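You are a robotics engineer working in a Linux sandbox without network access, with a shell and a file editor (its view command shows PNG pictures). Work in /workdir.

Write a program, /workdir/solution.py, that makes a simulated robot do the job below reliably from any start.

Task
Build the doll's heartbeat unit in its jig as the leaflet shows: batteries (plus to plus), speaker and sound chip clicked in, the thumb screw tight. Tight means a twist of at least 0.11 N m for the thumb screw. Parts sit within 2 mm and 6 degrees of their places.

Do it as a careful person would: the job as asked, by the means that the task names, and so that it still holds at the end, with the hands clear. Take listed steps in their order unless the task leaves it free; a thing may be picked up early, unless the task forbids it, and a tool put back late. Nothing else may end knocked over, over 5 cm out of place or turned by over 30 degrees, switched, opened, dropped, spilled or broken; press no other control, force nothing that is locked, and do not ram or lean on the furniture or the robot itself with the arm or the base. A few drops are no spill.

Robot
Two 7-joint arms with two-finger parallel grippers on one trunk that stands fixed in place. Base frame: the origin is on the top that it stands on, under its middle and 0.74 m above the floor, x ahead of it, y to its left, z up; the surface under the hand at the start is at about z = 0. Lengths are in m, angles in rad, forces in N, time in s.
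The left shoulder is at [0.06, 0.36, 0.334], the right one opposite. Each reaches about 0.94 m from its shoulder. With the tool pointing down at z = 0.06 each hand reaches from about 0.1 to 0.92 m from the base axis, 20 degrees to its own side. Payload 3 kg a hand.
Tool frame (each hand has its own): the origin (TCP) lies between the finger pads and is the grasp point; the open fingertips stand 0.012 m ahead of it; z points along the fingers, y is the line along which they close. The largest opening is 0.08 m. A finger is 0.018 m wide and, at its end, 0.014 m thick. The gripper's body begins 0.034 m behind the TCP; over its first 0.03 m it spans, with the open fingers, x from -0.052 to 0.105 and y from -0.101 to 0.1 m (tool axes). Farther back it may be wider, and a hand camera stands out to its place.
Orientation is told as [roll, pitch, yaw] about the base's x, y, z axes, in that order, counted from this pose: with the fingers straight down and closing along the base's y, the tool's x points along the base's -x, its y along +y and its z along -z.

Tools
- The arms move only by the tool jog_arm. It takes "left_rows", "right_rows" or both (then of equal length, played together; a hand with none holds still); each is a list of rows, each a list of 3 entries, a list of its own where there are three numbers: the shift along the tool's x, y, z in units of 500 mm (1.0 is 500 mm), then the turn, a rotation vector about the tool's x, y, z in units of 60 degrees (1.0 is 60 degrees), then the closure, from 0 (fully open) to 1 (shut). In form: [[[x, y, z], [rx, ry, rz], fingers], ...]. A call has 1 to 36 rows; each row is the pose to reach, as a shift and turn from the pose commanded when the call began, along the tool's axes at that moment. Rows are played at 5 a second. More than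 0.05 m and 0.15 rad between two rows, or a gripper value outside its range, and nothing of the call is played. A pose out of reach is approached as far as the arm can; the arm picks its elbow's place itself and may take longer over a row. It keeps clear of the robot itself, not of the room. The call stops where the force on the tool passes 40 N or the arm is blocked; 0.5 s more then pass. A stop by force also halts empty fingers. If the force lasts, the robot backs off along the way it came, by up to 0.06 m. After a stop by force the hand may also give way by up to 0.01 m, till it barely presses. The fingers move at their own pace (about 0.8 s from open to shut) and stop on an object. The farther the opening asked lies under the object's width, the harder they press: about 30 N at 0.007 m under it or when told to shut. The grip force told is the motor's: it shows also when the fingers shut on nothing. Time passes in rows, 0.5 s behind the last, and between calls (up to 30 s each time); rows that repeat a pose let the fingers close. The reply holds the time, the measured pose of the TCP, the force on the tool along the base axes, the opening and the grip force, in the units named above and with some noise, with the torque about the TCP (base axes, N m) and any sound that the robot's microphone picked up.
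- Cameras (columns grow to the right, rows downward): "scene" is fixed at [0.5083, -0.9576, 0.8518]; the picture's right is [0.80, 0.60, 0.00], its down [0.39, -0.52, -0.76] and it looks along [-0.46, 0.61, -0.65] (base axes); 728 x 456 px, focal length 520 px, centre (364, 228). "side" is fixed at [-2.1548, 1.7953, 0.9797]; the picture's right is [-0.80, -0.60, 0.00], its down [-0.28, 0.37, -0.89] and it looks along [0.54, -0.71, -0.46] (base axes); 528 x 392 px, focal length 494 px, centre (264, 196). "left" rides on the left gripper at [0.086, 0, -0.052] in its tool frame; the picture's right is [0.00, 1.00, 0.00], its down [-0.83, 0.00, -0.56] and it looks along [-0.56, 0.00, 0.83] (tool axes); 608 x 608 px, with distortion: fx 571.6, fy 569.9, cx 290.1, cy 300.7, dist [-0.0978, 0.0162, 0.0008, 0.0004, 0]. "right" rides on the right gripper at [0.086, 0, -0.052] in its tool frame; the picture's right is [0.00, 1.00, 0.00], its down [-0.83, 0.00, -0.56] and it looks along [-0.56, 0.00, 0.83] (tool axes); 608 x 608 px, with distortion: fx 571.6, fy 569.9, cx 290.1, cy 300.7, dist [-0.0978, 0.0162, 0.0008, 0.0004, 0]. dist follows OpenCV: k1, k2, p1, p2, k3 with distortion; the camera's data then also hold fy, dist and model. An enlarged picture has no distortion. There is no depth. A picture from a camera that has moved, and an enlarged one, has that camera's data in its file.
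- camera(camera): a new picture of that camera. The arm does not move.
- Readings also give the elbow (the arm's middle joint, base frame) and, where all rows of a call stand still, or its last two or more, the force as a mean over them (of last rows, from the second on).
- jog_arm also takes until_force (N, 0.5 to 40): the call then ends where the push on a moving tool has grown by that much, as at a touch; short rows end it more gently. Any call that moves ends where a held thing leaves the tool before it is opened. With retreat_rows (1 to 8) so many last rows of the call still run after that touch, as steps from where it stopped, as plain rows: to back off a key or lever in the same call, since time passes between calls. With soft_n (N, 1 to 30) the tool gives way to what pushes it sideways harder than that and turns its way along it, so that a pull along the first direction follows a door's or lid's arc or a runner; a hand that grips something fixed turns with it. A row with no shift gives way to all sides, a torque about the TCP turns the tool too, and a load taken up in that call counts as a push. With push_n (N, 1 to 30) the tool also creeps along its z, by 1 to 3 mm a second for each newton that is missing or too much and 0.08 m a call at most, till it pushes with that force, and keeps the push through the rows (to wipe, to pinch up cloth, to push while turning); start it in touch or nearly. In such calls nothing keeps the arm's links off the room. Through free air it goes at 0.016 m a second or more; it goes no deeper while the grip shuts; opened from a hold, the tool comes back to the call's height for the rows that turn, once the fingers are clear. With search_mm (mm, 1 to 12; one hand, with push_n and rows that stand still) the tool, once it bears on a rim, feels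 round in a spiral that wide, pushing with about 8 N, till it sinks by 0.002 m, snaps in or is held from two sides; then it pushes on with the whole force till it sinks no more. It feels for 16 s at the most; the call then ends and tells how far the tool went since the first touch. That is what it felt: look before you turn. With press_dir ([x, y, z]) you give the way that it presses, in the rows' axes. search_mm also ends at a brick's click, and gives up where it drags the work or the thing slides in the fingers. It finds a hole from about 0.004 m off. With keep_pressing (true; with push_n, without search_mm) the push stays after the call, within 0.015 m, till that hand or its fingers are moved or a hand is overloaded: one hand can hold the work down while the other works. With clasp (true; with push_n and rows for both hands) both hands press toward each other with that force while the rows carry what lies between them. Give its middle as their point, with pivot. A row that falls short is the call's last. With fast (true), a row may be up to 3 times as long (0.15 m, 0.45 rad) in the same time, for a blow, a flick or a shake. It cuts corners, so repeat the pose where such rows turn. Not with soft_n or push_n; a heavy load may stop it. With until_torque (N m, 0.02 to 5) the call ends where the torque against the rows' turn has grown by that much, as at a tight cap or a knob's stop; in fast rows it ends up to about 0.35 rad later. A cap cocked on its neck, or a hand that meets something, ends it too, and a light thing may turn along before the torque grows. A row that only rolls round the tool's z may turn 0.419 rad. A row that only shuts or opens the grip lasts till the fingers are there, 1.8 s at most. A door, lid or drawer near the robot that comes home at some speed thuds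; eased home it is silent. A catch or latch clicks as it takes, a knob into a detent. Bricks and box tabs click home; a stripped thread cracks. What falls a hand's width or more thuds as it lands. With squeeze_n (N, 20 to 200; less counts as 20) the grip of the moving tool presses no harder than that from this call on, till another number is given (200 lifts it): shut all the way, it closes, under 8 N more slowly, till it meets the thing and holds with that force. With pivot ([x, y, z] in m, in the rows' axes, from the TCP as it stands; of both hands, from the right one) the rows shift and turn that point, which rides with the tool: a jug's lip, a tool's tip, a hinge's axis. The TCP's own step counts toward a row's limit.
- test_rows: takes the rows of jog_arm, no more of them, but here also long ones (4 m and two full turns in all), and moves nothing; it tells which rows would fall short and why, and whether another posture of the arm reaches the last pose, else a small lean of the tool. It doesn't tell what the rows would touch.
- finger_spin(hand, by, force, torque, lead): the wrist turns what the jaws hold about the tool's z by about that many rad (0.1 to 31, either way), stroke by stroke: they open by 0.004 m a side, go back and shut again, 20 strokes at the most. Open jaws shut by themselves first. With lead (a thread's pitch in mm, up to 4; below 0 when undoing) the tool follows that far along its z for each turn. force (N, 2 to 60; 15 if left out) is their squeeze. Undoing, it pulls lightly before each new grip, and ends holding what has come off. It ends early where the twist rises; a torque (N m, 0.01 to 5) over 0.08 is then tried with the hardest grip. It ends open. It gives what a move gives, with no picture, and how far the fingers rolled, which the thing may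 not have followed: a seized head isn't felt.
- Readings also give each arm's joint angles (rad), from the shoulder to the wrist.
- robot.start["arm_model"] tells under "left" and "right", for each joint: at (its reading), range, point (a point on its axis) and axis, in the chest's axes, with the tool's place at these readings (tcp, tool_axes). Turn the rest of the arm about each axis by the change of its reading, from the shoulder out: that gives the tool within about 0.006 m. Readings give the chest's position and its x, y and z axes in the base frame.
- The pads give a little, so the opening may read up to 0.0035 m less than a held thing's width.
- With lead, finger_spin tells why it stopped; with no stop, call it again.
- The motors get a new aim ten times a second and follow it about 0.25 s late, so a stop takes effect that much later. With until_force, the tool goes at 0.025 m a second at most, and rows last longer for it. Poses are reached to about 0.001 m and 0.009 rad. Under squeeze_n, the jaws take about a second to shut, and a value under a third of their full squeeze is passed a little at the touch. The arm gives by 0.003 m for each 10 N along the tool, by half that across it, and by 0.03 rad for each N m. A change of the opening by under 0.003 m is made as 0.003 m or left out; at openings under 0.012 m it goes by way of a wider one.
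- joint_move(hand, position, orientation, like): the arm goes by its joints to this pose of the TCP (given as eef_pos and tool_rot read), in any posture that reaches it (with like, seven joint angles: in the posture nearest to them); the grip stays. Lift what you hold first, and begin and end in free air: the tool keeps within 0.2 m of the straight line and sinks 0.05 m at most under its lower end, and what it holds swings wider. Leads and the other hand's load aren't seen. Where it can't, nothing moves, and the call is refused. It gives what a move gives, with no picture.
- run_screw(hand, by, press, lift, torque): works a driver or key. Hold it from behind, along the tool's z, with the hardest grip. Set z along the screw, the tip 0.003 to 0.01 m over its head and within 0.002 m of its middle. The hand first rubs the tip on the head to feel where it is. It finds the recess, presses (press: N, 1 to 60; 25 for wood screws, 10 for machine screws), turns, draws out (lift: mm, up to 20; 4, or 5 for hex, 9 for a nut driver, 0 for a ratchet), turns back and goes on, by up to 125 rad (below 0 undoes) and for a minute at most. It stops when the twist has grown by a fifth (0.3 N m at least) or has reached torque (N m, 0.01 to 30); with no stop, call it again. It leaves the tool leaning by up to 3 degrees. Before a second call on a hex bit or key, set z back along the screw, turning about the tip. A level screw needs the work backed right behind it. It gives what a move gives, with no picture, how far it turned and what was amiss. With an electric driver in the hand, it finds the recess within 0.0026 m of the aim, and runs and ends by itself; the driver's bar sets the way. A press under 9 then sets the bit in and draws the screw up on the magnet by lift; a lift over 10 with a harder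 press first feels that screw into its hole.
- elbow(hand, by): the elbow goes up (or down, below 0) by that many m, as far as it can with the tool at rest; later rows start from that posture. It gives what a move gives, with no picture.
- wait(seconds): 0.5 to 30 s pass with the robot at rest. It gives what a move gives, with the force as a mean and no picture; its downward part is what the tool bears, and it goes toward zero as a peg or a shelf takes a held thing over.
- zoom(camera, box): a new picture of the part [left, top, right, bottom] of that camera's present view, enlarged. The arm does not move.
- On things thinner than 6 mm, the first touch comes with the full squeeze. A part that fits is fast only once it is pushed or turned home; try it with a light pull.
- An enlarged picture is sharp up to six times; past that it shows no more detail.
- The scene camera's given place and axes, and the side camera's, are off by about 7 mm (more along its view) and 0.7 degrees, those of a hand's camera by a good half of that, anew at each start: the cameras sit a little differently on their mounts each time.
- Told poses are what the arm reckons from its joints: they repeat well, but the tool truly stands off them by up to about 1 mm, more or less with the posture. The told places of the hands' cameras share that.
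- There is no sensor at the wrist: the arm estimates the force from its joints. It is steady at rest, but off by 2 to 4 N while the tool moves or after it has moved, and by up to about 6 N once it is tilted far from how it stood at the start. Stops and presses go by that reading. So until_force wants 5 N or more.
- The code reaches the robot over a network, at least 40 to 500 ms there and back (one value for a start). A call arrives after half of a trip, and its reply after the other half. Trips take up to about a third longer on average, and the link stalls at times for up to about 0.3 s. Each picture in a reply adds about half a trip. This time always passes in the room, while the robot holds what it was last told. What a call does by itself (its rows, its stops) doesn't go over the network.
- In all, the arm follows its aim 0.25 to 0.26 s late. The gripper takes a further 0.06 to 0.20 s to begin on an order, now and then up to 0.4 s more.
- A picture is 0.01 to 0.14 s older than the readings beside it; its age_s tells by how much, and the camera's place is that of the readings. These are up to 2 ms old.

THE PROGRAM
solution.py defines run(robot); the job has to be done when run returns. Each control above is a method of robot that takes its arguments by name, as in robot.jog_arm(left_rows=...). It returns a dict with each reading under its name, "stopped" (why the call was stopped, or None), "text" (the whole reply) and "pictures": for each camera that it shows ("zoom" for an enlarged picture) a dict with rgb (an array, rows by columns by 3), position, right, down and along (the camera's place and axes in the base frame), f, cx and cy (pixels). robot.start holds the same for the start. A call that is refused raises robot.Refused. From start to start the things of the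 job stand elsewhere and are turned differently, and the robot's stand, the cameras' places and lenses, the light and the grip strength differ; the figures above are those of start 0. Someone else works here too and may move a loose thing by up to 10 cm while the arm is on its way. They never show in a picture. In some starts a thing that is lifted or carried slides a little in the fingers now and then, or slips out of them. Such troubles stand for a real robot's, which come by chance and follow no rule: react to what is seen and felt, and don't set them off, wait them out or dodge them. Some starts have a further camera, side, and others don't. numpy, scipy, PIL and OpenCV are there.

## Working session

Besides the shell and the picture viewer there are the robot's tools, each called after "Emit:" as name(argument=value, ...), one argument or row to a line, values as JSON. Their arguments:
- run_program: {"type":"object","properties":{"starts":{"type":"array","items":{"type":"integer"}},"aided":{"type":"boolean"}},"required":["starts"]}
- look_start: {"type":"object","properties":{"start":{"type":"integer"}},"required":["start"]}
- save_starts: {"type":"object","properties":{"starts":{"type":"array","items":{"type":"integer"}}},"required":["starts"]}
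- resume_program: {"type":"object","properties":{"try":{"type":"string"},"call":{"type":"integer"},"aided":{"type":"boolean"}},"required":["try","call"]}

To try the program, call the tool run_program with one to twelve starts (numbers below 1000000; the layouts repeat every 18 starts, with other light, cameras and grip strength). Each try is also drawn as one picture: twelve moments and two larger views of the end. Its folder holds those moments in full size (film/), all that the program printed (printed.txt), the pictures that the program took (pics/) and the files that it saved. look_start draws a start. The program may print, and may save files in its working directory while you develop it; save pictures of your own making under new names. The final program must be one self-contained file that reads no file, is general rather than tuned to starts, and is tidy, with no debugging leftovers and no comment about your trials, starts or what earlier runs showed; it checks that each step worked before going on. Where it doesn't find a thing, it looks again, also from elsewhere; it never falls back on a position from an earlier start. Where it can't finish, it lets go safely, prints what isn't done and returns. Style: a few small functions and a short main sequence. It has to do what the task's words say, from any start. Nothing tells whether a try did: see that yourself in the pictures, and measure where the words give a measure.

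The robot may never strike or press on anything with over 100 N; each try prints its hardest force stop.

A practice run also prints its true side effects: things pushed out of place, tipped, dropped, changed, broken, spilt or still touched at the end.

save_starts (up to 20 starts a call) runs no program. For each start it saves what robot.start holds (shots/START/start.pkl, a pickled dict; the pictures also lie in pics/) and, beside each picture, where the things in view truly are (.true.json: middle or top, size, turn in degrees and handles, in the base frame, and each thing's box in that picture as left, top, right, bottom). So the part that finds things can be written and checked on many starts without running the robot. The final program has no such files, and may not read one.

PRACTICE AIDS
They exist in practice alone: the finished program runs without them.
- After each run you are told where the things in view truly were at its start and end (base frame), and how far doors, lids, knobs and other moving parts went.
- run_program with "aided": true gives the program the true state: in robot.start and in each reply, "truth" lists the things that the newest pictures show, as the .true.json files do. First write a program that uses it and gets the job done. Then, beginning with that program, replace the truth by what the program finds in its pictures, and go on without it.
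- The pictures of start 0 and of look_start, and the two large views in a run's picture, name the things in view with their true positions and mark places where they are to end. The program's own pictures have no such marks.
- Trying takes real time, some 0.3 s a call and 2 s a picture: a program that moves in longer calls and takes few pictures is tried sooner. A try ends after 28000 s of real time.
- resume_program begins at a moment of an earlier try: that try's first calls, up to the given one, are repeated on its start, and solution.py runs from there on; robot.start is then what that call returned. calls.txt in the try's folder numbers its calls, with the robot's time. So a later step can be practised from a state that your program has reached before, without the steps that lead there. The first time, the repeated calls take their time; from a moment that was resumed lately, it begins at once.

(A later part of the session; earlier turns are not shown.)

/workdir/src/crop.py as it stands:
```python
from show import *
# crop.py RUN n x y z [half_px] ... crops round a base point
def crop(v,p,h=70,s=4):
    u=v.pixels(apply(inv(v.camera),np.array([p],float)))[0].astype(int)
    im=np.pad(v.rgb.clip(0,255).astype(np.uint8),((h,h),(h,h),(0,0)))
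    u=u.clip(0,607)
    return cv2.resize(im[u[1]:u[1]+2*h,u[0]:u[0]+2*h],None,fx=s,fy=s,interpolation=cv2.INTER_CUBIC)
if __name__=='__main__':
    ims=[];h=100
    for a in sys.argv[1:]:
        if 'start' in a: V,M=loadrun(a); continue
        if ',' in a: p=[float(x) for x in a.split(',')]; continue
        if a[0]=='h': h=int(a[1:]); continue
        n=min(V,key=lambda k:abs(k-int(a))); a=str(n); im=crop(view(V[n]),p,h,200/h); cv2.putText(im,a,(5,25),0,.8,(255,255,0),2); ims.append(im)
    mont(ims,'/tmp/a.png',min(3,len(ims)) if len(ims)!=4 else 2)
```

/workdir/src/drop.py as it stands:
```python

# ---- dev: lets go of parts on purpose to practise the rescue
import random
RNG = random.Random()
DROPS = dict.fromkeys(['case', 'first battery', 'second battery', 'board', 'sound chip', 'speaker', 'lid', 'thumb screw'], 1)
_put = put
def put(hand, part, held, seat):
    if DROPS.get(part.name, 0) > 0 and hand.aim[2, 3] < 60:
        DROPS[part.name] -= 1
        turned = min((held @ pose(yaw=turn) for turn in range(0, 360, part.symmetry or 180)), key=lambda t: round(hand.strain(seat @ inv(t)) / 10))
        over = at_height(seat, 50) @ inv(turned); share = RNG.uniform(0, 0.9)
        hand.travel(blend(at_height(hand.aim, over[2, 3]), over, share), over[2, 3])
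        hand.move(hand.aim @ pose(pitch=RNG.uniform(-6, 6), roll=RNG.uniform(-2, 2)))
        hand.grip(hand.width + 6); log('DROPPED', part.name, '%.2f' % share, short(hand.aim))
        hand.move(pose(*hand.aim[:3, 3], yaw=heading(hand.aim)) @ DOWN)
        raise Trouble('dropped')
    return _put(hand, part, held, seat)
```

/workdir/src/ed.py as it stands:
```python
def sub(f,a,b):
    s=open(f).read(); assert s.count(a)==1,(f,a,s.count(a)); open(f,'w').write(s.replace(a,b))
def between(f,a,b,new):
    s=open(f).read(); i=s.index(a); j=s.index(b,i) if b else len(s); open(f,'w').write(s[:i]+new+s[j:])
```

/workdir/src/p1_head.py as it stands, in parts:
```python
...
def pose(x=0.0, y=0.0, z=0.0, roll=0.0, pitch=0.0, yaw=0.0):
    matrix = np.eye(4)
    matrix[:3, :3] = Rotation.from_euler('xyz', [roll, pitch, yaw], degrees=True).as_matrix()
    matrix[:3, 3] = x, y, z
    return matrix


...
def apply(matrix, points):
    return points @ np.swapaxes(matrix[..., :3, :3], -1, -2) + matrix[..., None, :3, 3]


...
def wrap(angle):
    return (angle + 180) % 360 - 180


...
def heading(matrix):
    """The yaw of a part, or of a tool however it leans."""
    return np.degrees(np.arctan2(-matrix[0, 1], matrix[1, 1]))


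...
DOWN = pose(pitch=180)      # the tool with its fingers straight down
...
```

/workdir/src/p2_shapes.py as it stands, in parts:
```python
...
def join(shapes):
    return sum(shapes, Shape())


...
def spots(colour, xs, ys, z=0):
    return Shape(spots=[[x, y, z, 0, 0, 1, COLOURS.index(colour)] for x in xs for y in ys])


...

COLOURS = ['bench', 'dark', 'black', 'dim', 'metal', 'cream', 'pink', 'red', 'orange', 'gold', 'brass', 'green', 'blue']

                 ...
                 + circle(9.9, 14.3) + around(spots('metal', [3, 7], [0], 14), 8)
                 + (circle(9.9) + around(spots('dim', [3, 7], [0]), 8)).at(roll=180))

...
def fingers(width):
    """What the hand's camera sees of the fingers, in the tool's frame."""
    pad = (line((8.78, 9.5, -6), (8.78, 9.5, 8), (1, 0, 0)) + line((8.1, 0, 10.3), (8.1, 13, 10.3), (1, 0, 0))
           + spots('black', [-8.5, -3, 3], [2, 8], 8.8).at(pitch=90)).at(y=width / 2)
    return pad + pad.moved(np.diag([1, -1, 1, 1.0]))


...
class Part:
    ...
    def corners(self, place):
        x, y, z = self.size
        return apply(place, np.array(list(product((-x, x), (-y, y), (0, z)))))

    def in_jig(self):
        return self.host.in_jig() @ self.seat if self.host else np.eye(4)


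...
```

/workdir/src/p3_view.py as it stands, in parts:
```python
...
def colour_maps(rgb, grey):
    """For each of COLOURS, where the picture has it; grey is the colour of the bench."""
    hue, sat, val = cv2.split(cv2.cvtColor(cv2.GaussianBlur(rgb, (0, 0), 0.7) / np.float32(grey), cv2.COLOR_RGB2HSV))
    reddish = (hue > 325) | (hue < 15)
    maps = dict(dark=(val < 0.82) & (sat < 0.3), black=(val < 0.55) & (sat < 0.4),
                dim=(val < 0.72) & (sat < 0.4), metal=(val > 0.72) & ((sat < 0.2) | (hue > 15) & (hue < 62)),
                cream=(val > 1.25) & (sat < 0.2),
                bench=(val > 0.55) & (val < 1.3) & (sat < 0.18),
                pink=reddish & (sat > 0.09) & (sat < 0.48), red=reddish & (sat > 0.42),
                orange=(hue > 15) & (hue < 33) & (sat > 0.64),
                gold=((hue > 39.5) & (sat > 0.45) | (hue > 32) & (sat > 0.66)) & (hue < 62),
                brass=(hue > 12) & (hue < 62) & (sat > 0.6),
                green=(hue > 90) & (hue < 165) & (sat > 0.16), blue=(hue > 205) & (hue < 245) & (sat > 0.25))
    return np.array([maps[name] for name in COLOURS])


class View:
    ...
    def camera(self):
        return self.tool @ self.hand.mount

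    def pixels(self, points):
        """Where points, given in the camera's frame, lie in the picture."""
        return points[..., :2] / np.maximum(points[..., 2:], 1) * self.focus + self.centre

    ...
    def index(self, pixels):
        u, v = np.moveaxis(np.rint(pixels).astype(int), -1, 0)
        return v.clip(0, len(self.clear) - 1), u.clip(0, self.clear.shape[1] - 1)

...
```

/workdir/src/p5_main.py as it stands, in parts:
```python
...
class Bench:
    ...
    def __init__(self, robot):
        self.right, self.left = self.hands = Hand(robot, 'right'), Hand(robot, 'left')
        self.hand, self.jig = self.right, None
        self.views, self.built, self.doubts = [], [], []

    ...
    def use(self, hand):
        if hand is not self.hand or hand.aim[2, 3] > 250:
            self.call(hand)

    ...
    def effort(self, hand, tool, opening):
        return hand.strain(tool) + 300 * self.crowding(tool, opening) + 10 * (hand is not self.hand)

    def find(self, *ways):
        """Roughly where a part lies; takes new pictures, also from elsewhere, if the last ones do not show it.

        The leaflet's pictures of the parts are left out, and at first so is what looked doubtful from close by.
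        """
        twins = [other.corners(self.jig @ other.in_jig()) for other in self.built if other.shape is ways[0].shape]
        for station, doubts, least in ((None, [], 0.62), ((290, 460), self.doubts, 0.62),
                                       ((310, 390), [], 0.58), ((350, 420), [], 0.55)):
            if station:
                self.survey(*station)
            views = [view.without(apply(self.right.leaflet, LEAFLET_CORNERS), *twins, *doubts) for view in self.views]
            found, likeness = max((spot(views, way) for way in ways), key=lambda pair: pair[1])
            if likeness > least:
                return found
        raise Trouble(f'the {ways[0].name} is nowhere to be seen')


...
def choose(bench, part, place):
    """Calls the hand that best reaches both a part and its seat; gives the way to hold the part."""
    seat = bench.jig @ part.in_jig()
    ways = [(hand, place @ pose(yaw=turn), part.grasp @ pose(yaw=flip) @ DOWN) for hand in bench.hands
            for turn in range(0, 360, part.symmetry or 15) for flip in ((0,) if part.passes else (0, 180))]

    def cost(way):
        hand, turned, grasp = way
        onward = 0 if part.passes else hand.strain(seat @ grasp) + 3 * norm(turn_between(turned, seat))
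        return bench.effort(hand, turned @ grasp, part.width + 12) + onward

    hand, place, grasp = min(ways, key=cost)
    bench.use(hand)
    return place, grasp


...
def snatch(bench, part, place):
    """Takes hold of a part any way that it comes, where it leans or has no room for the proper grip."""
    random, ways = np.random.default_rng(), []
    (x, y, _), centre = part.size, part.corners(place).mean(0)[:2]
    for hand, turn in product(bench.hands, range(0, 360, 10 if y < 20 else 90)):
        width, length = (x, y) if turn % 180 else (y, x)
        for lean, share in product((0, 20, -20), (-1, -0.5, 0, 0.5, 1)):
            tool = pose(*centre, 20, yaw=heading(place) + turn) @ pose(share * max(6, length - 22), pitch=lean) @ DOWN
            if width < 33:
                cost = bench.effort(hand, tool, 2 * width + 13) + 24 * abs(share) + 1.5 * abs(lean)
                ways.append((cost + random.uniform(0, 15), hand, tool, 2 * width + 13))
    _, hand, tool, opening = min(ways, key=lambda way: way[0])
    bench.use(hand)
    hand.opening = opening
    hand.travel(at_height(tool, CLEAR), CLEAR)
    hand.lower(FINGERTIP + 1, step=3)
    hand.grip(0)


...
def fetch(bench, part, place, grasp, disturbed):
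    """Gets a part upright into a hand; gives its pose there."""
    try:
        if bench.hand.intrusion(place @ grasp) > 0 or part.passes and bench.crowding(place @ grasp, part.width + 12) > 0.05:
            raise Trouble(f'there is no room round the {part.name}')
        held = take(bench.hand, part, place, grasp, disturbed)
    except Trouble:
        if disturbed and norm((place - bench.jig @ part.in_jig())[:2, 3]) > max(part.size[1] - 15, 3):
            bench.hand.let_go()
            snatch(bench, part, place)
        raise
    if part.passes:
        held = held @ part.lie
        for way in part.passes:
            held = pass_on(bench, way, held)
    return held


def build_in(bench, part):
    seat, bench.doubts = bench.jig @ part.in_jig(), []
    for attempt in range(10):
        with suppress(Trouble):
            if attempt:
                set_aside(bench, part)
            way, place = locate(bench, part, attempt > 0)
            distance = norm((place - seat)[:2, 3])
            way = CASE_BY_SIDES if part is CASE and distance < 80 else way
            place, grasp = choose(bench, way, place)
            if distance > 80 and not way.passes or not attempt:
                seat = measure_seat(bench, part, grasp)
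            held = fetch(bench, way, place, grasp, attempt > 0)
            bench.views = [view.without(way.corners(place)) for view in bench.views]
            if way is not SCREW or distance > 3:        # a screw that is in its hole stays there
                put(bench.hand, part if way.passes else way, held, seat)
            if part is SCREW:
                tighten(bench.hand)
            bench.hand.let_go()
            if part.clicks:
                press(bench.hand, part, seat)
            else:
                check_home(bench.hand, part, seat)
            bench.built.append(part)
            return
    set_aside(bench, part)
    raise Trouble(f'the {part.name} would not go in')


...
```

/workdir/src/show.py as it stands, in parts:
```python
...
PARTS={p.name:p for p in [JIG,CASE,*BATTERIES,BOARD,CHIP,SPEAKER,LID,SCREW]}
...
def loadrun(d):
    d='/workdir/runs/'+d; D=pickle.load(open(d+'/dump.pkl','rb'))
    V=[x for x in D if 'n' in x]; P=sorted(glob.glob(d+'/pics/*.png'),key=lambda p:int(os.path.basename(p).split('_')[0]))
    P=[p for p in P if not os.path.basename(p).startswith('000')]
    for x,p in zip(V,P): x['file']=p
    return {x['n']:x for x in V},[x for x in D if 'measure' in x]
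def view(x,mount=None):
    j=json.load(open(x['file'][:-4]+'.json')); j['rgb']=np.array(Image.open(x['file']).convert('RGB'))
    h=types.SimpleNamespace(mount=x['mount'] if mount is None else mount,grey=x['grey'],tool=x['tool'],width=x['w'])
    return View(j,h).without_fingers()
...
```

```bash
cd /workdir/src; cat > t15.py <<'E'
from crop import *
import glob,os
ims=[]
for d in sorted(glob.glob('/workdir/runs/0[23]*_start*')):
    r=os.path.basename(d)
    if r<'026' or not os.path.exists(d+'/dump.pkl'): continue
    try: V,M=loadrun(r)
    except Exception as e: continue
    for m in M:
        if not m.get('lie') or 'speaker' not in m['measure']: continue
        P=PARTS[m['measure']]; T=m['found']@(np.eye(4) if P.lie is None else P.lie)
        t=[t for t in V[m['views'][-1]]['truth'] or [] if 'speaker' in t['name']]
        if not t: continue
        t=t[0]
        out=[]
        for n in m['views']:
            v=view(V[n]); g=V[n]['grey']
            val=(cv2.GaussianBlur(v.rgb,(0,0),.7)/g).max(2)
            for nm,z,nz in(('top',14,1),('base',0,-1)):
                c=apply(T,np.array([[0,0,z]],float))[0]; eye=v.camera[:3,3]-c; f=nz*T[:3,2]@eye/norm(eye)
                if f>.25:
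                    pts=np.array([(rr*np.cos(a),rr*np.sin(a),z) for rr in(3,7) for a in np.arange(8)*np.pi/4])
                    x=val[v.index(v.pixels(apply(inv(v.camera)@T,pts)))]
                    out.append('%s f%.1f %.2f-%.2f'%(nm,f,x.min(),x.max()))
        print(r,m['views'][-1],m['measure'],'t%.0f'%t['tilt'],'dy %.0f'%wrap(heading(m['found'])-t['yaw']-180) if 80<t['tilt']<100 else '',' | '.join(out))
E
OMP_NUM_THREADS=1 python t15.py 2>&1 | tail -40
```

```text
026_start10 225 speaker t90 dy -173 top f0.8 0.09-0.96 | top f0.7 0.73-1.71
026_start10 250 speaker@90 t90 dy 180 top f0.6 0.73-0.88
027_start0 330 speaker t0  top f0.8 0.75-2.20 | top f0.8 0.57-1.26
027_start10 260 speaker t0  top f0.8 0.79-2.92 | top f0.8 0.72-1.47
027_start14 287 speaker@90 t90 dy 0 base f0.6 0.65-0.78
027_start14 320 speaker@90 t90 dy -179 top f0.6 0.76-0.91
031_start0 338 speaker@90 t90 dy -1 base f0.5 0.25-0.27 | top f0.5 0.67-0.75
031_start0 393 speaker t0  top f0.8 0.81-2.17 | top f0.8 0.62-1.52 | top f0.8 0.70-1.50
031_start13 483 speaker t0  top f0.9 0.74-2.29 | top f0.8 0.67-1.35 | top f0.8 0.73-1.19
031_start13 527 speaker t0  top f0.8 0.57-1.91 | top f0.8 0.66-1.51 | top f0.8 0.67-1.84
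031_start17 397 speaker t0  top f0.8 0.77-2.14 | top f0.8 0.64-1.52 | top f0.9 0.60-0.98
031_start17 441 speaker t0  top f0.8 0.80-2.14 | top f0.8 0.72-1.81 | top f0.8 0.67-1.02
031_start2 447 speaker t0  top f0.8 0.79-2.39 | top f0.8 0.74-1.92 | top f0.8 0.73-1.33
031_start2 488 speaker t0  top f0.8 0.53-1.23 | top f0.8 0.68-1.62 | top f0.8 0.53-1.53
033_start1 503 speaker t0  top f0.8 0.60-1.53 | top f0.8 0.63-1.71 | top f0.8 0.60-1.66
033_start12 529 speaker t0  top f0.8 1.12-2.59 | top f0.8 0.73-2.40 | top f0.8 0.63-1.38
033_start15 607 speaker t0  top f0.8 0.80-2.21 | top f0.8 0.75-1.90 | top f0.8 0.72-1.35
033_start16 443 speaker t0  top f0.8 0.94-2.61 | top f0.8 0.73-2.33 | top f0.8 0.67-1.24
033_start9 620 speaker@90 t90 dy -1 base f0.5 0.17-0.21
033_start9 657 speaker@90 t90 dy 180 base f0.5 0.64-0.72
033_start9 719 speaker@180 t180  base f0.8 0.77-0.85 | base f0.8 0.27-0.30 | base f0.8 0.34-0.36
033_start9 749 speaker@180 t180  base f0.8 0.74-0.80 | base f0.8 0.26-0.31 | base f0.8 0.39-0.42
033_start9 779 speaker@180 t180  base f0.8 0.71-0.79 | base f0.8 0.26-0.31 | base f0.8 0.41-0.43
033_start9 809 speaker@180 t180  base f0.8 0.79-0.87 | base f0.8 0.26-0.30 | base f0.8 0.39-0.41
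033_start9 839 speaker@180 t180  base f0.8 0.74-0.82 | base f0.8 0.29-0.33 | base f0.8 0.38-0.40
033_start9 869 speaker@180 t180  base f0.8 0.77-0.84 | base f0.8 0.30-0.35 | base f0.8 0.36-0.38
033_start9 899 speaker@180 t180  base f0.8 0.70-0.76 | base f0.8 0.29-0.33 | base f0.8 0.38-0.40
```

```bash
cd /workdir/src; cat > /tmp/e.py <<'E'
import sys; sys.path.insert(0,'/workdir/src')
from ed import *
sub('p3_view.py',"""                dim=(val < 0.72) & (sat < 0.4), metal=(val > 0.72) & ((sat < 0.2) | (hue > 15) & (hue < 62)),
                cream=(val > 1.25) & (sat < 0.2),
                bench=(val > 0.55) & (val < 1.3) & (sat < 0.18),""","""                metal=(val > 0.55) & ((sat < 0.2) | (hue > 15) & (hue < 62)),
                cream=(val > 1.25) & (sat < 0.2), bench=(val > 0.55) & (val < 1.3) & (sat < 0.18),""")
sub('p2_shapes.py',"'black', 'dim', 'metal'","'black', 'metal'")
sub('p2_shapes.py',"spots('dim'","spots('black'")
sub('p5_main.py',"self.views, self.built, self.doubts = [], [], []","self.views, self.built, self.doubts, self.tried = [], [], [], []")
between('p5_main.py',"    random, ways = np.random.default_rng(), []","    bench.use(hand)\n    hand.opening = opening",'''    (x, y, _), centre, ways = part.size, part.corners(place).mean(0)[:2], []
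    for hand, turn in product(bench.hands, range(0, 360, 10 if y < 20 else 90)):
        width, length = (x, y) if turn % 180 else (y, x)
        for lean, share in product((0, 20, -20), (-1, -0.5, 0, 0.5, 1)):
            tool = pose(*centre, 20, yaw=heading(place) + turn) @ pose(share * max(6, length - 22), pitch=lean) @ DOWN
            if width < 33:
                cost = bench.effort(hand, tool, 2 * width + 13) + 24 * abs(share) + 1.5 * abs(lean)
                ways.append((cost + 40 * bench.times_tried(tool), hand, tool, 2 * width + 13))
    _, hand, tool, opening = min(ways, key=lambda way: way[0])
    bench.tried.append(tool)
''')
sub('p5_main.py',"    def find(self, *ways):",'''    def times_tried(self, tool):
        """How often the fingers have gone for the present part in about this way."""
        return sum(norm((tool - tried)[:2, 3]) < 10 and abs(tool[:3, 1] @ tried[:3, 1]) > 0.85 for tried in self.tried)

    def find(self, *ways):''')
sub('p5_main.py',"""        if disturbed and norm((place - bench.jig @ part.in_jig())[:2, 3]) > max(part.size[1] - 15, 3):
""","""        bench.tried.append(place @ grasp)
        seated = not part.passes and norm((place - bench.jig @ part.in_jig())[:2, 3]) < max(part.size[1] - 15, 3)
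        if disturbed and not seated:
""")
sub('p5_main.py',"seat, bench.doubts = bench.jig @ part.in_jig(), []","seat, bench.doubts, bench.tried = bench.jig @ part.in_jig(), [], []")
E
cat ed.py; python /tmp/e.py; sed -n '/^def snatch/,/^def set_aside/p' p5_main.py; for s in 0 7; do sed -n '/DROPPED second/,$p' ../runs/033_start$s/out.txt | grep -v 'spot \|find_leaflet\|move off' | cut -c1-150 | sed -n '2,12p'; done
```

```text
def sub(f,a,b):
    s=open(f).read(); assert s.count(a)==1,(f,a,s.count(a)); open(f,'w').write(s.replace(a,b))
def between(f,a,b,new):
    s=open(f).read(); i=s.index(a); j=s.index(b,i) if b else len(s); open(f,'w').write(s[:i]+new+s[j:])
def snatch(bench, part, place):
    """Takes hold of a part any way that it comes, where it leans or has no room for the proper grip."""
    (x, y, _), centre, ways = part.size, part.corners(place).mean(0)[:2], []
    for hand, turn in product(bench.hands, range(0, 360, 10 if y < 20 else 90)):
        width, length = (x, y) if turn % 180 else (y, x)
        for lean, share in product((0, 20, -20), (-1, -0.5, 0, 0.5, 1)):
            tool = pose(*centre, 20, yaw=heading(place) + turn) @ pose(share * max(6, length - 22), pitch=lean) @ DOWN
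            if width < 33:
                cost = bench.effort(hand, tool, 2 * width + 13) + 24 * abs(share) + 1.5 * abs(lean)
                ways.append((cost + 40 * bench.times_tried(tool), hand, tool, 2 * width + 13))
    _, hand, tool, opening = min(ways, key=lambda way: way[0])
    bench.tried.append(tool)
    bench.use(hand)
    hand.opening = opening
    hand.travel(at_height(tool, CLEAR), CLEAR)
    hand.lower(FINGERTIP + 1, step=3)
    hand.grip(0)


def set_aside(bench, part):
```

```bash
cd /workdir/src; for s in 0 7; do echo == $s; sed -n '/DROPPED .*battery/,$p' ../runs/033_start$s/out.txt | grep -v 'spot \|find_leaflet\|move off' | cut -c1-170 | tail -14; done; sed -n '/DROPPED .*battery/,$p' ../runs/033_start4/out.txt | grep -v 'spot \|find_leaflet\|move off' | cut -c1-170 | tail -8
```

```text
== 0
1052 482 TROUBLE in close_on the fingers do not get round the second battery (343 -281 6-20 y3 t180) (303 -27 12-26 y0 t0)
1065 486 probe 19.5 (6, 3) at [ 343.2 -282.2 32.9 -0.2 0.1 2. ] touch e[ 0.1 -0.8]
1067 487 snatch left w 0.0 [ 342.6 -281.4 32.9 -0.2 0.1 2. ]
1101 506 find second battery [ 343.1 -282.  6.8 0.  0.  2.1] (343 -282 6-20 y3 t180) (303 -27 12-26 y0 t0)
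1120 511 choose ---- second battery [ 343.1 -282.  6.8 0.  0.  2.1] [ -2.5 0. 14. 0. -0. 180. ]
1128 515 measure case [290.3 -60. 7.9 -0.2 0.1 -0.1] d[ 0.5 0. 0.1 -0.1 0.1 -0.1] L 0.92 0.85 (290 -60 8-36 y0 t0)
1133 517 measure second battery [ 343.2 -281.7 4.7 0.  0.  2.9] d[ 0.1 0.4 -2.1 0. 0. 0.9] L 0.78 (343 -282 6-20 y3 t180) (303 -27 12-26 y0 t0)
1137 519 measure second battery [ 343.1 -281.4 5.6 1.7 0.  2.6] d[-0. 0.3 0.9 1.6 0. -0.3] L 0.81 0.70 (343 -282 6-20 y3 t180) (303 -27 12-26 y0 t0)
1141 521 probe 11.9 () at [ 341.2 -283.3 31.5 -0.2 -0. -177.3] touch e[ 0.3 -1.8]
1141 521 TROUBLE in close_on the fingers do not get round the second battery (343 -282 6-20 y3 t180) (303 -27 12-26 y0 t0)
1149 525 probe 19.3 (6, 3) at [ 336.7 -282.5 32.7 -0.3 -0. -177.8] touch e[-0.3 -0.1]
1151 526 snatch left w 0.0 [ 336.9 -282.3 32.6 0.1 -0.1 -178.2]
1154 529 TROUBLE in build_in the second battery would not go in (343 -282 6-20 y3 t180) (303 -27 12-26 y0 t0)
1158 530 END cpu 93
== 7
1014 468 TROUBLE in close_on the fingers do not get round the second battery (303 -27 12-26 y0 t0) (363 -281 6-20 y-2 t90)
1042 477 probe 19.8 (6, 3) at [ 359. -284.3 33.2 -0.2 -0. -0.9] touch e[-1.  -1.4]
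1043 478 snatch left w 0.0 [ 359. -284.1 33. -0.2 -0. -0.8]
1078 497 find second battery [ 362.7 -281.9 8.8 0.  0. -3. ] (303 -27 12-26 y0 t0) (363 -282 6-20 y-2 t90)
1098 502 choose ---- second battery [ 362.7 -281.9 8.8 0.  0. -3. ] [ -2.5 0. 14. 0. -0. 180. ]
1106 506 measure case [290.3 -60.8 8.3 -0.1 0. -0.2] d[ 0.4 0.1 0.6 -0.1 0. -0. ] L 0.92 0.85 (290 -60 8-36 y0 t0)
1111 508 measure second battery [ 362.7 -283.1 5.5 0.3 -0. -1.9] d[ 0. -1.3 -3.3 0.3 -0. 1. ] L 0.72 (303 -27 12-26 y0 t0) (363 -282 6-20 y-2 t90)
1116 510 measure second battery [ 362.7 -282.7 6.1 0.9 -0. -1.9] d[-0. 0.4 0.6 0.6 0. 0. ] L 0.72 0.70 (303 -27 12-26 y0 t0) (363 -282 6-20 y-2 t90)
1119 512 probe 12.3 () at [ 359.9 -283.6 32.4 -0.5 0.1 178.1] touch e[-0.3 -0.9]
1119 512 TROUBLE in close_on the fingers do not get round the second battery (303 -27 12-26 y0 t0) (363 -282 6-20 y-2 t90)
1128 516 probe 19.8 (6, 3) at [ 359.5 -282.7 33.2 -0.1 -0. 177.1] touch e[-0.2 -1. ]
1130 517 snatch left w 0.0 [ 359.6 -282.5 33.1 -0.1 -0. 177.2]
1133 520 TROUBLE in build_in the second battery would not go in (303 -27 12-26 y0 t0) (363 -282 6-20 y-2 t90)
1137 521 END cpu 96
 946 471    SHORT ["left hand out of reach, approached as far as the arm can: row 8 (row 8: the arm would meet the robot's body; short by 0.018 m and 0.07 rad)"] [0.885, 
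 947 472    SHORT ["left hand out of reach, approached as far as the arm can: row 1 (row 1: the arm would meet the robot's body; short by 0.029 m and 0.122 rad)"] [0.883,
 947 472 TROUBLE in move the left arm did not get through
 950 475    SHORT ["left hand out of reach, approached as far as the arm can: row 2 (row 2: the arm would meet the robot's body; short by 0.029 m and 0.122 rad)"] [0.885,
 951 476    SHORT ["left hand out of reach, approached as far as the arm can: row 1 (row 1: the arm would meet the robot's body; short by 0.029 m and 0.122 rad)"] [0.885,
 951 476 TROUBLE in move the left arm did not get through
 954 479 TROUBLE in build_in the second battery would not go in (104 -276 -2-16 y11 t150) (303 -26 12-26 y1 t0)
 959 480 END cpu 90
```

```bash
cd /workdir/src; sed -i 's/cost + 40 \* bench.times_tried/cost + 80 * bench.times_tried/' p5_main.py; ./build hook.py drop.py; cat ../dev/s; for s in 1 12 15; do echo == $s; ../dev/r 033_start$s 'DROPPED' 'TROUBLE|STOP|REFUSED|SHORT|snatch|pass_on|Error' 130 | head -14; done
```

```text
1156 ../solution.py
#!/bin/bash
# summary of a batch
cd /workdir/runs; b=${1:-$(ls -d * | tail -1 | cut -c1-3)}
for d in ${b}_*; do echo "== $d: done $(grep -c 'DONE' $d/out.txt) feel $(grep -c ' feel ' $d/out.txt) $(tail -1 $d/out.txt)"; egrep 'TROUBLE|STOP|SHORT|REFUSED|Error' $d/out.txt | sed 's/; the commanded.*//; s/jog_arm stopped in//; s/TROUBLE in //' | cut -c1-${2:-150} | head -${3:-10}; done
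== 1
 373 172 measure the second battery is not where it should be (305 -195 -2-38 y5 t39) (302 -27 12-26 y0 t0)
 456 208 close_on the fingers missed the second battery (306 -181 -2-31 y7 t33) (302 -27 12-26 y0 t0)
 469 213 snatch left w 12.9 [ 304.4 -186.4 18.4 -83.6]
 818 386 measure the chip is not where it should be (194 -164 0-12 y-166 t90)
 830 391 snatch left w 0.0 [ 202.6 -112.8 13.8 -136.9]
 955 444 pass_on right [ 0.2 0. -0. 180. ]
1390 637 pass_on left [ 0.2 0. -0. 180. ]
== 12
 358 153 close_on the fingers do not get round the first battery (318 -305 6-20 y0 t0) (429 73 -3-17 y73 t133)
 370 158 snatch left w 47.6 [ 318.3 -305.6 27.9 -179.5]
 494 207 fetch there is no room round the second battery (303 -26 12-26 y1 t0) (429 73 -3-17 y73 t133)
 570 239 snatch left w 13.2 [428.7 73.5 14.7 -0.3 -19.8 -15.3]
 570 239 fetch there is no room round the second battery (303 -26 12-26 y1 t0) (429 73 -3-17 y75 t133)
 997 423 snatch right w 14.0 [231.3 -28.3 13.2 179.3]
1116 472 pass_on left [ -0.2 0. -0. 180. ]
== 15
 197 99 check_home the case is not home (292 -60 8-40 y-1 t4)
 242 126 measure the case is not where it should be (289 -59 49-80 y0 t3)
 297 154 measure the case is not where it should be (422 116 0-28 y-4 t0)
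 309 159 snatch right w 0.0 [337.4 150.6 13.4 90. ]
 620 312 close_on the fingers do not get round the second battery (303 -166 0-24 y-1 t12) (303 -27 12-26 y1 t0)
 632 317 snatch left w 12.9 [ 301.2 -168.1 13.4 -90.3]
 804 407 measure the board is not where it should be (289 -93 47-69 y0 t16)
 973 492 snatch right w 21.5 [ 229.5 -5.8 13.3 -174.8]
 973 492 fetch there is no room round the chip (234 -6 0-12 y8 t90)
1090 546 pass_on right [ 0.8 0. -0. 180. ]
1581 755 pass_on right [ 0.6 0. -0. 180. ]
```

```bash
cd /workdir/src; ./build hook.py
```

```text
1139 ../solution.py
```

Emit:
run_program(
  starts=[108,109,110,111,112,113,114,115,116],
  aided=true,
)

```text
start 108: the program ran to its end; ended at 915 s after 375 calls; force stops 0; side effects: none; picture: runs/034_start108/film.png
truly, at the start (base frame, m): heartbeat case middle [0.322, 0.143, 0.014], turned -84.0 degrees; circuit board middle [0.33, -0.216, 0.018], turned -89.0 degrees; heartbeat lid middle [0.123, 0.014, 0.014], turned -109.0 degrees; battery middle [0.318, -0.305, 0.013], turned -90.0 degrees; battery middle [0.362, -0.305, 0.013], turned -90.0 degrees; leaflet middle [0.559, -0.155, 0.133], turned -91.0 degrees; hollow doll leg middle [0.309, 0.312, 0.016], turned -90.0 degrees; hollow doll head middle [0.31, 0.395, 0.031], turned -90.0 degrees
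truly, at the end (base frame, m): heartbeat case middle [0.29, -0.06, 0.022], turned -90.0 degrees; circuit board middle [0.29, -0.094, 0.022], turned -89.0 degrees; heartbeat lid middle [0.29, -0.06, 0.026], turned -90.0 degrees; battery middle [0.277, -0.027, 0.019], turned -90.0 degrees; battery middle [0.302, -0.026, 0.019], turned -90.0 degrees; thumb screw middle [0.29, -0.06, 0.042], turned -106.0 degrees; leaflet middle [0.559, -0.155, 0.133], turned -91.0 degrees

start 109: the simulator could not run this start; take another

start 110: the program ran to its end; ended at 700 s after 267 calls; force stops 0; side effects: none; picture: runs/034_start110/film.png
truly, at the start (base frame, m): heartbeat case middle [0.331, 0.182, 0.014], turned -68.0 degrees; circuit board middle [0.34, -0.22, 0.018], turned -90.0 degrees; heartbeat lid middle [0.108, 0.061, 0.014], turned -97.0 degrees; battery middle [0.318, -0.305, 0.013], turned -90.0 degrees; battery middle [0.362, -0.305, 0.013], turned -90.0 degrees; speaker middle [0.148, -0.112, 0.007], turned -87.0 degrees; sound chip middle [0.2, -0.004, 0.019], turned -90.0 degrees; thumb screw middle [0.2, -0.037, 0.015], turned -90.0 degrees; leaflet middle [0.559, -0.009, 0.133], turned -87.0 degrees; hollow doll leg middle [0.309, 0.312, 0.016], turned -90.0 degrees
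truly, at the end (base frame, m): heartbeat case middle [0.29, -0.06, 0.022], turned -90.0 degrees; circuit board middle [0.29, -0.094, 0.022], turned -89.0 degrees; heartbeat lid middle [0.29, -0.06, 0.026], turned -90.0 degrees; battery middle [0.302, -0.026, 0.019], turned -90.0 degrees; battery middle [0.277, -0.027, 0.019], turned -90.0 degrees; speaker middle [0.292, -0.084, 0.028], turned -86.0 degrees; sound chip middle [0.292, -0.109, 0.028], turned -89.0 degrees; thumb screw middle [0.29, -0.06, 0.042], turned -109.0 degrees; leaflet middle [0.559, -0.009, 0.133], turned -87.0 degrees

start 111: the program ran to its end; ended at 364 s after 152 calls; force stops 0; side effects: hb case is still touched; picture: runs/034_start111/film.png
truly, at the start (base frame, m): heartbeat case middle [0.354, 0.141, 0.014], turned -103.0 degrees; circuit board middle [0.326, -0.217, 0.018], turned -88.0 degrees; heartbeat lid middle [0.236, 0.155, 0.014], turned -77.0 degrees; battery middle [0.318, -0.305, 0.013], turned -90.0 degrees; battery middle [0.362, -0.305, 0.013], turned -90.0 degrees; speaker middle [0.222, -0.195, 0.007], turned -107.0 degrees; sound chip middle [0.2, -0.004, 0.019], turned -90.0 degrees; thumb screw middle [0.2, -0.037, 0.015], turned -90.0 degrees; leaflet middle [0.554, 0.0, 0.133], turned -86.0 degrees; hollow doll leg middle [0.309, 0.312, 0.016], turned -90.0 degrees; hollow doll head middle [0.31, 0.395, 0.031], turned -90.0 degrees
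truly, at the end (base frame, m): heartbeat case middle [0.355, -0.049, 0.368], turned -90.0 degrees; circuit board middle [0.326, -0.217, 0.018], turned -88.0 degrees; heartbeat lid middle [0.236, 0.155, 0.014], turned -77.0 degrees; battery middle [0.318, -0.305, 0.013], turned -90.0 degrees; battery middle [0.362, -0.305, 0.013], turned -90.0 degrees; speaker middle [0.222, -0.195, 0.007], turned -107.0 degrees; sound chip middle [0.2, -0.004, 0.019], turned -90.0 degrees; thumb screw middle [0.2, -0.037, 0.015], turned -90.0 degrees; leaflet middle [0.554, 0.0, 0.133], turned -86.0 degrees
Stopped, as the right arm did not get through. Not built in: case, first battery, second battery, board, sound chip, speaker, lid, thumb screw

start 112: the program ran to its end; ended at 631 s after 224 calls; force stops 0; side effects: none; picture: runs/034_start112/film.png
truly, at the start (base frame, m): heartbeat case middle [0.361, 0.168, 0.014], turned -86.0 degrees; circuit board middle [0.353, -0.222, 0.018], turned -94.0 degrees; heartbeat lid middle [0.183, 0.101, 0.014], turned -84.0 degrees; battery middle [0.318, -0.305, 0.013], turned -90.0 degrees; battery middle [0.362, -0.305, 0.013], turned -90.0 degrees; speaker middle [0.183, -0.112, 0.007], turned -111.0 degrees; sound chip middle [0.2, -0.004, 0.019], turned -90.0 degrees; thumb screw middle [0.2, -0.037, 0.015], turned -90.0 degrees; leaflet middle [0.555, 0.013, 0.133], turned -97.0 degrees; hollow doll leg middle [0.309, 0.312, 0.016], turned -90.0 degrees; hollow doll head middle [0.31, 0.395, 0.031], turned -90.0 degrees
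truly, at the end (base frame, m): heartbeat case middle [0.29, -0.06, 0.022], turned -90.0 degrees; circuit board middle [0.291, -0.094, 0.022], turned -90.0 degrees; heartbeat lid middle [0.291, -0.061, 0.026], turned -90.0 degrees; battery middle [0.302, -0.027, 0.019], turned -89.0 degrees; battery middle [0.277, -0.027, 0.019], turned -89.0 degrees; speaker middle [0.293, -0.085, 0.028], turned -111.0 degrees; sound chip middle [0.293, -0.11, 0.028], turned -90.0 degrees; thumb screw middle [0.29, -0.06, 0.042], turned -109.0 degrees; leaflet middle [0.555, 0.013, 0.133], turned -97.0 degrees

start 113: the program ran to its end; ended at 577 s after 222 calls; force stops 0; side effects: none; picture: runs/034_start113/film.png
truly, at the start (base frame, m): heartbeat case middle [0.368, 0.128, 0.014], turned -96.0 degrees; circuit board middle [0.34, -0.22, 0.018], turned -90.0 degrees; heartbeat lid middle [0.217, 0.145, 0.014], turned -92.0 degrees; battery middle [0.318, -0.305, 0.013], turned -90.0 degrees; battery middle [0.362, -0.305, 0.013], turned -90.0 degrees; speaker middle [0.178, -0.097, 0.007], turned -99.0 degrees; sound chip middle [0.2, -0.004, 0.019], turned -90.0 degrees; thumb screw middle [0.2, -0.037, 0.015], turned -90.0 degrees; leaflet middle [0.554, -0.022, 0.133], turned -85.0 degrees; hollow doll leg middle [0.309, 0.312, 0.016], turned -90.0 degrees
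truly, at the end (base frame, m): heartbeat case middle [0.29, -0.06, 0.022], turned -90.0 degrees; circuit board middle [0.291, -0.095, 0.022], turned -90.0 degrees; heartbeat lid middle [0.29, -0.06, 0.026], turned -90.0 degrees; battery middle [0.278, -0.027, 0.019], turned -90.0 degrees; battery middle [0.303, -0.027, 0.019], turned -90.0 degrees; speaker middle [0.293, -0.085, 0.028], turned -99.0 degrees; sound chip middle [0.293, -0.11, 0.028], turned -90.0 degrees; thumb screw middle [0.29, -0.06, 0.042], turned -108.0 degrees; leaflet middle [0.554, -0.022, 0.133], turned -85.0 degrees; hollow doll leg middle [0.31, 0.983, 0.016], turned -90.0 degrees

start 114: the program ran to its end; ended at 715 s after 261 calls; force stops 0; side effects: none; picture: runs/034_start114/film.png
truly, at the start (base frame, m): heartbeat case middle [0.324, 0.131, 0.014], turned -93.0 degrees; circuit board middle [0.34, -0.22, 0.018], turned -90.0 degrees; heartbeat lid middle [0.178, 0.139, 0.014], turned -81.0 degrees; battery middle [0.318, -0.305, 0.013], turned -90.0 degrees; battery middle [0.362, -0.305, 0.013], turned -90.0 degrees; speaker middle [0.224, -0.19, 0.007], turned -67.0 degrees; sound chip middle [0.2, -0.004, 0.019], turned -90.0 degrees; thumb screw middle [0.2, -0.037, 0.015], turned -90.0 degrees; leaflet middle [0.558, -0.067, 0.133], turned -85.0 degrees; hollow doll leg middle [0.309, 0.312, 0.016], turned -90.0 degrees; hollow doll head middle [0.31, 0.395, 0.031], turned -90.0 degrees
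truly, at the end (base frame, m): heartbeat case middle [0.29, -0.06, 0.022], turned -90.0 degrees; circuit board middle [0.29, -0.094, 0.022], turned -90.0 degrees; heartbeat lid middle [0.29, -0.06, 0.026], turned -90.0 degrees; battery middle [0.277, -0.026, 0.019], turned -90.0 degrees; battery middle [0.302, -0.026, 0.019], turned -90.0 degrees; speaker middle [0.292, -0.084, 0.028], turned -66.0 degrees; sound chip middle [0.292, -0.109, 0.028], turned -90.0 degrees; thumb screw middle [0.29, -0.06, 0.042], turned -124.0 degrees; leaflet middle [0.558, -0.067, 0.133], turned -85.0 degrees

start 115: the program ran to its end; ended at 749 s after 291 calls; force stops 0; side effects: none; picture: runs/034_start115/film.png
truly, at the start (base frame, m): heartbeat case middle [0.342, 0.142, 0.014], turned -90.0 degrees; circuit board middle [0.342, -0.223, 0.018], turned -92.0 degrees; heartbeat lid middle [0.213, 0.128, 0.014], turned -66.0 degrees; battery middle [0.318, -0.305, 0.013], turned -90.0 degrees; battery middle [0.362, -0.305, 0.013], turned -90.0 degrees; speaker middle [0.215, -0.083, 0.007], turned -85.0 degrees; thumb screw middle [0.2, -0.037, 0.015], turned -90.0 degrees; leaflet middle [0.551, -0.046, 0.133], turned -87.0 degrees; hollow doll leg middle [0.309, 0.312, 0.016], turned -90.0 degrees; hollow doll head middle [0.31, 0.395, 0.031], turned -90.0 degrees
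truly, at the end (base frame, m): heartbeat case middle [0.29, -0.06, 0.022], turned -90.0 degrees; circuit board middle [0.291, -0.095, 0.022], turned -90.0 degrees; heartbeat lid middle [0.29, -0.061, 0.026], turned -90.0 degrees; battery middle [0.277, -0.027, 0.019], turned -90.0 degrees; battery middle [0.302, -0.027, 0.019], turned -90.0 degrees; speaker middle [0.293, -0.085, 0.028], turned -129.0 degrees; sound chip middle [0.293, -0.11, 0.028], turned -90.0 degrees; thumb screw middle [0.29, -0.06, 0.042], turned -107.0 degrees; leaflet middle [0.551, -0.046, 0.133], turned -87.0 degrees

start 116: the program ran to its end; ended at 661 s after 265 calls; force stops 0; side effects: none; picture: runs/034_start116/film.png
truly, at the start (base frame, m): heartbeat case middle [0.356, 0.148, 0.014], turned -84.0 degrees; circuit board middle [0.334, -0.225, 0.018], turned -86.0 degrees; heartbeat lid middle [0.244, 0.16, 0.014], turned -75.0 degrees; battery middle [0.318, -0.305, 0.013], turned -90.0 degrees; battery middle [0.362, -0.305, 0.013], turned -90.0 degrees; speaker middle [0.143, -0.087, 0.007], turned -120.0 degrees; leaflet middle [0.559, -0.148, 0.133], turned -95.0 degrees; hollow doll leg middle [0.309, 0.312, 0.016], turned -90.0 degrees; hollow doll head middle [0.31, 0.395, 0.031], turned -90.0 degrees
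truly, at the end (base frame, m): heartbeat case middle [0.29, -0.06, 0.022], turned -90.0 degrees; circuit board middle [0.29, -0.094, 0.022], turned -89.0 degrees; heartbeat lid middle [0.29, -0.06, 0.026], turned -90.0 degrees; battery middle [0.302, -0.027, 0.019], turned -89.0 degrees; battery middle [0.277, -0.027, 0.019], turned -90.0 degrees; speaker middle [0.292, -0.085, 0.028], turned -119.0 degrees; sound chip middle [0.293, -0.11, 0.028], turned -89.0 degrees; thumb screw middle [0.29, -0.06, 0.042], turned -125.0 degrees; leaflet middle [0.559, -0.148, 0.133], turned -95.0 degrees; hollow doll leg middle [0.31, 0.983, 0.016], turned -90.0 degrees
```

```bash
cd /workdir; dev/s 034 170 14
```

```text
== 034_start108: done 8 feel 2  915 375 END cpu 90
 134  63 check_home the case is not home (290 -60 8-40 y-1 t4)
 259 119    STOP  row 14 (left hand): the held thing left the tool
 259 119 move the left arm did not get through
 377 175 close_on the fingers do not get round the second battery (300 -166 -3-26 y-5 t60) (303 -27 12-26 y0 t0)
 442 207 measure the second battery is not where it should be (301 -166 -3-26 y-6 t61) (302 -26 12-26 y0 t0)
== 034_start110: done 8 feel 2  700 267 END cpu 59
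 137  63 check_home the case is not home (290 -61 8-40 y0 t2)
== 034_start111: done 0 feel 0  364 152 END cpu 43
 162  63 check_home the case is not home (290 -59 8-40 y0 t2)
 234  93 measure the case is not where it should be (290 -61 47-79 y0 t2)
 305 121 measure the case is not where it should be (394 177 0-28 y-1 t0)
 329 128    SHORT ['right hand out of reach, approached as far as the arm can: row 28 (row 28: joint 4 at its end (1 is at the shoulder); short by 0.012 m and 0.0 rad)'] 
 330 129    SHORT ['right hand out of reach, approached as far as the arm can: row 1 (row 1: joint 4 at its end (1 is at the shoulder); short by 0.013 m and 0.0 rad)'] [-
 330 129 move the right arm did not get through
 333 131    SHORT ['right hand out of reach, approached as far as the arm can: row 2 (row 2: joint 4 at its end (1 is at the shoulder); short by 0.013 m and 0.0 rad)'] [-
 334 132    SHORT ['right hand out of reach, approached as far as the arm can: row 1 (row 1: joint 4 at its end (1 is at the shoulder); short by 0.013 m and 0.0 rad)'] [-
 334 132 move the right arm did not get through
 337 134    SHORT ['right hand out of reach, approached as far as the arm can: row 2 (row 2: joint 4 at its end (1 is at the shoulder); short by 0.014 m and 0.0 rad)'] [-
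 338 135    SHORT ['right hand out of reach, approached as far as the arm can: row 1 (row 1: joint 4 at its end (1 is at the shoulder); short by 0.013 m and 0.0 rad)'] [-
 338 135 move the right arm did not get through
 340 137    SHORT ['right hand out of reach, approached as far as the arm can: row 2 (row 2: joint 4 at its end (1 is at the shoulder); short by 0.013 m and 0.0 rad)'] [-
 342 138    SHORT ['right hand out of reach, approached as far as the arm can: row 1 (row 1: joint 4 at its end (1 is at the shoulder); short by 0.012 m and 0.0 rad)'] [-
== 034_start112: done 8 feel 1  631 224 END cpu 54
== 034_start113: done 8 feel 0  577 222 END cpu 55
== 034_start114: done 8 feel 0  715 261 END cpu 71
 348 157 measure the speaker is not where it should be (196 -128 0-14 y24 t0)
== 034_start115: done 8 feel 1  749 291 END cpu 68
 140  63 check_home the case is not home (290 -61 8-40 y0 t2)
 510 227 measure the lid is not where it should be (303 118 0-28 y26 t0)
== 034_start116: done 8 feel 0  661 265 END cpu 58
 134  63 check_home the case is not home (290 -61 8-40 y0 t2)
```

```bash
cd /workdir; sed -n '/---- case/,$p' runs/034_start111/out.txt | grep -v 'spot \|find_leaflet' | cut -c1-260 | head -40
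```

```text
 102  42 choose ---- case [354.7 140.8 2.1 0. 0. -13.6] [ 0. 0. 28. 0. -0. 0.]
 118  46 measure jig [290.2 -59.7 -0.2 0. -0. 0.1] d[ 0.2 -0. 0.3 -0. -0. 0. ] L 0.77 0.72 
 124  48 measure case [354.3 141. 0.1 0.1 -0. -13.2] d[-0.4 0.2 -2. 0.1 -0. 0.4] L 0.93 (354 141 0-28 y-13 t0)
 129  50 measure case [354.2 140.8 -0.3 -0.1 -0. -13.2] d[-0.1 -0.2 -0.5 -0.2 0. -0. ] L 0.93 0.87 (354 141 0-28 y-13 t0)
 134  52 probe 0.1 () at [354. 140.2 27.8 -0.3 -0. -13.1]  e[-0.1 -0.7]
 135  53 close_on w 8.9 [-0.2 0. 0.1 0. 0. 0. ]
 140  55 measure case [289.7 -59.8 50.1 0.1 -0.2 0. ] d[-0.1 0.2 2.5 0.3 -0.2 0. ] L 0.76 (290 -60 50-78 y0 t0)
 140  55 check_hold slid -0.5 w 8.9
 148  57 probe 4.8 (6, 1.5) at [290.1 -59.4 38.7 0. -0. 0. ] touch e[0.3 0.4]
 162  63 measure case [289.8 -58.7 9.5 1.4 0.5 0. ] d[-0.4 1.1 1.7 1.4 0.5 -0.1] L 0.88 0.90 (290 -59 8-40 y0 t2)
 162  63 TROUBLE in check_home the case is not home (290 -59 8-40 y0 t2)
 202  82 find case [291.4 -58.8 9. 0. 0. -0. ] (290 -59 8-40 y0 t2)
 216  84 choose ---- case [291.4 -58.8 9. 0. 0. -0. ] [ 0. 0. 13.4 0. -0. 90. ]
 220  86 measure case [290.2 -57.7 10.1 1.3 0.1 -0. ] d[-1.2 1.2 1.2 1.3 0.1 -0. ] L 0.88 (290 -59 8-40 y0 t2)
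 225  88 measure case [290.3 -57.9 10.3 2.5 0. -0.4] d[ 0.1 -0.3 0.1 1.2 -0.1 -0.4] L 0.87 0.67 (290 -59 8-40 y0 t2)
 230  90 probe -0.4 () at [289.9 -56.9 23.3 -0.2 -0.1 89.8]  e[-0.5  0.8]
 232  91 close_on w 57.2 [ 0.7 0. -0.3 0. 0. 0. ]
 234  93 TROUBLE in measure the case is not where it should be (290 -61 47-79 y0 t2)
 246  96 probe 1.8 (6, 3) at [340.4 150.1 14.2 0.2 0.3 90. ] touch e[0.2 0.1]
 272 111 find case [341.1 148.4 2.8 0. 0. -0.1] (340 148 0-28 y0 t0)
 287 113 choose ---- case [341.1 148.4 2.8 0. 0. -0.1] [ 0. 0. 28. 0. -0. 180.]
 295 117 measure jig [290. -59.2 -0.3 0.1 0. -0.1] d[ 0. 0.5 0.3 0.1 0. -0.2] L 0.77 0.74 
 300 119 measure case [340.5 148.5 0.4 0.1 0. -0.1] d[-0.6 0.1 -2.5 0.1 0. -0.1] L 0.92 (340 148 0-28 y0 t0)
 305 121 TROUBLE in measure the case is not where it should be (394 177 0-28 y-1 t0)
 318 125 probe 3.6 (6, 3) at [341.5 148.9 17. 0.1 -0.3 90.1] touch e[0.5 0.5]
 320 126 snatch right w 1.6 [341.4 148.1 17. 0.1 0.2 90.1]
 329 128    SHORT ['right hand out of reach, approached as far as the arm can: row 28 (row 28: joint 4 at its end (1 is at the shoulder); short by 0.012 m and 0.0 rad)'] [-1.51, -0.168, -0.021, 2.161, -0.003, 1.15, -0.833] [-0.07, -0.859, 1.67, 3.032, 1.564, 0
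 330 129    SHORT ['right hand out of reach, approached as far as the arm can: row 1 (row 1: joint 4 at its end (1 is at the shoulder); short by 0.013 m and 0.0 rad)'] [-1.51, -0.168, -0.021, 2.161, -0.003, 1.15, -0.831] [-0.07, -0.855, 1.67, 3.032, 1.571, 0.8
 330 129 TROUBLE in move the right arm did not get through
 333 131    SHORT ['right hand out of reach, approached as far as the arm can: row 2 (row 2: joint 4 at its end (1 is at the shoulder); short by 0.013 m and 0.0 rad)'] [-1.51, -0.168, -0.021, 2.161, -0.003, 1.15, -0.833] [-0.07, -0.855, 1.67, 3.033, 1.573, 0.8
 334 132    SHORT ['right hand out of reach, approached as far as the arm can: row 1 (row 1: joint 4 at its end (1 is at the shoulder); short by 0.013 m and 0.0 rad)'] [-1.51, -0.168, -0.021, 2.161, -0.003, 1.15, -0.833] [-0.077, -0.853, 1.677, 3.032, 1.58, 0.
 334 132 TROUBLE in move the right arm did not get through
 337 134    SHORT ['right hand out of reach, approached as far as the arm can: row 2 (row 2: joint 4 at its end (1 is at the shoulder); short by 0.014 m and 0.0 rad)'] [-1.51, -0.168, -0.021, 2.161, -0.003, 1.15, -0.831] [-0.066, -0.871, 1.67, 3.035, 1.576, 0.
 338 135    SHORT ['right hand out of reach, approached as far as the arm can: row 1 (row 1: joint 4 at its end (1 is at the shoulder); short by 0.013 m and 0.0 rad)'] [-1.51, -0.168, -0.021, 2.161, -0.003, 1.15, -0.833] [-0.077, -0.869, 1.667, 3.03, 1.56, 0.8
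 338 135 TROUBLE in move the right arm did not get through
 340 137    SHORT ['right hand out of reach, approached as far as the arm can: row 2 (row 2: joint 4 at its end (1 is at the shoulder); short by 0.013 m and 0.0 rad)'] [-1.51, -0.168, -0.021, 2.161, -0.003, 1.15, -0.831] [-0.073, -0.885, 1.67, 3.032, 1.566, 0.
 342 138    SHORT ['right hand out of reach, approached as far as the arm can: row 1 (row 1: joint 4 at its end (1 is at the shoulder); short by 0.012 m and 0.0 rad)'] [-1.51, -0.168, -0.021, 2.161, -0.003, 1.15, -0.833] [-0.073, -0.885, 1.67, 3.032, 1.566, 0.
 342 138 TROUBLE in move the right arm did not get through
 344 140    SHORT ['right hand out of reach, approached as far as the arm can: row 2 (row 2: joint 4 at its end (1 is at the shoulder); short by 0.013 m and 0.0 rad)'] [-1.51, -0.168, -0.021, 2.161, -0.003, 1.15, -0.833] [-0.073, -0.885, 1.67, 3.032, 1.566, 0.
 345 141    SHORT ['right hand out of reach, approached as far as the arm can: row 1 (row 1: joint 4 at its end (1 is at the shoulder); short by 0.013 m and 0.0 rad)'] [-1.51, -0.168, -0.021, 2.161, -0.003, 1.15, -0.833] [-0.077, -0.883, 1.676, 3.032, 1.573, 0
```

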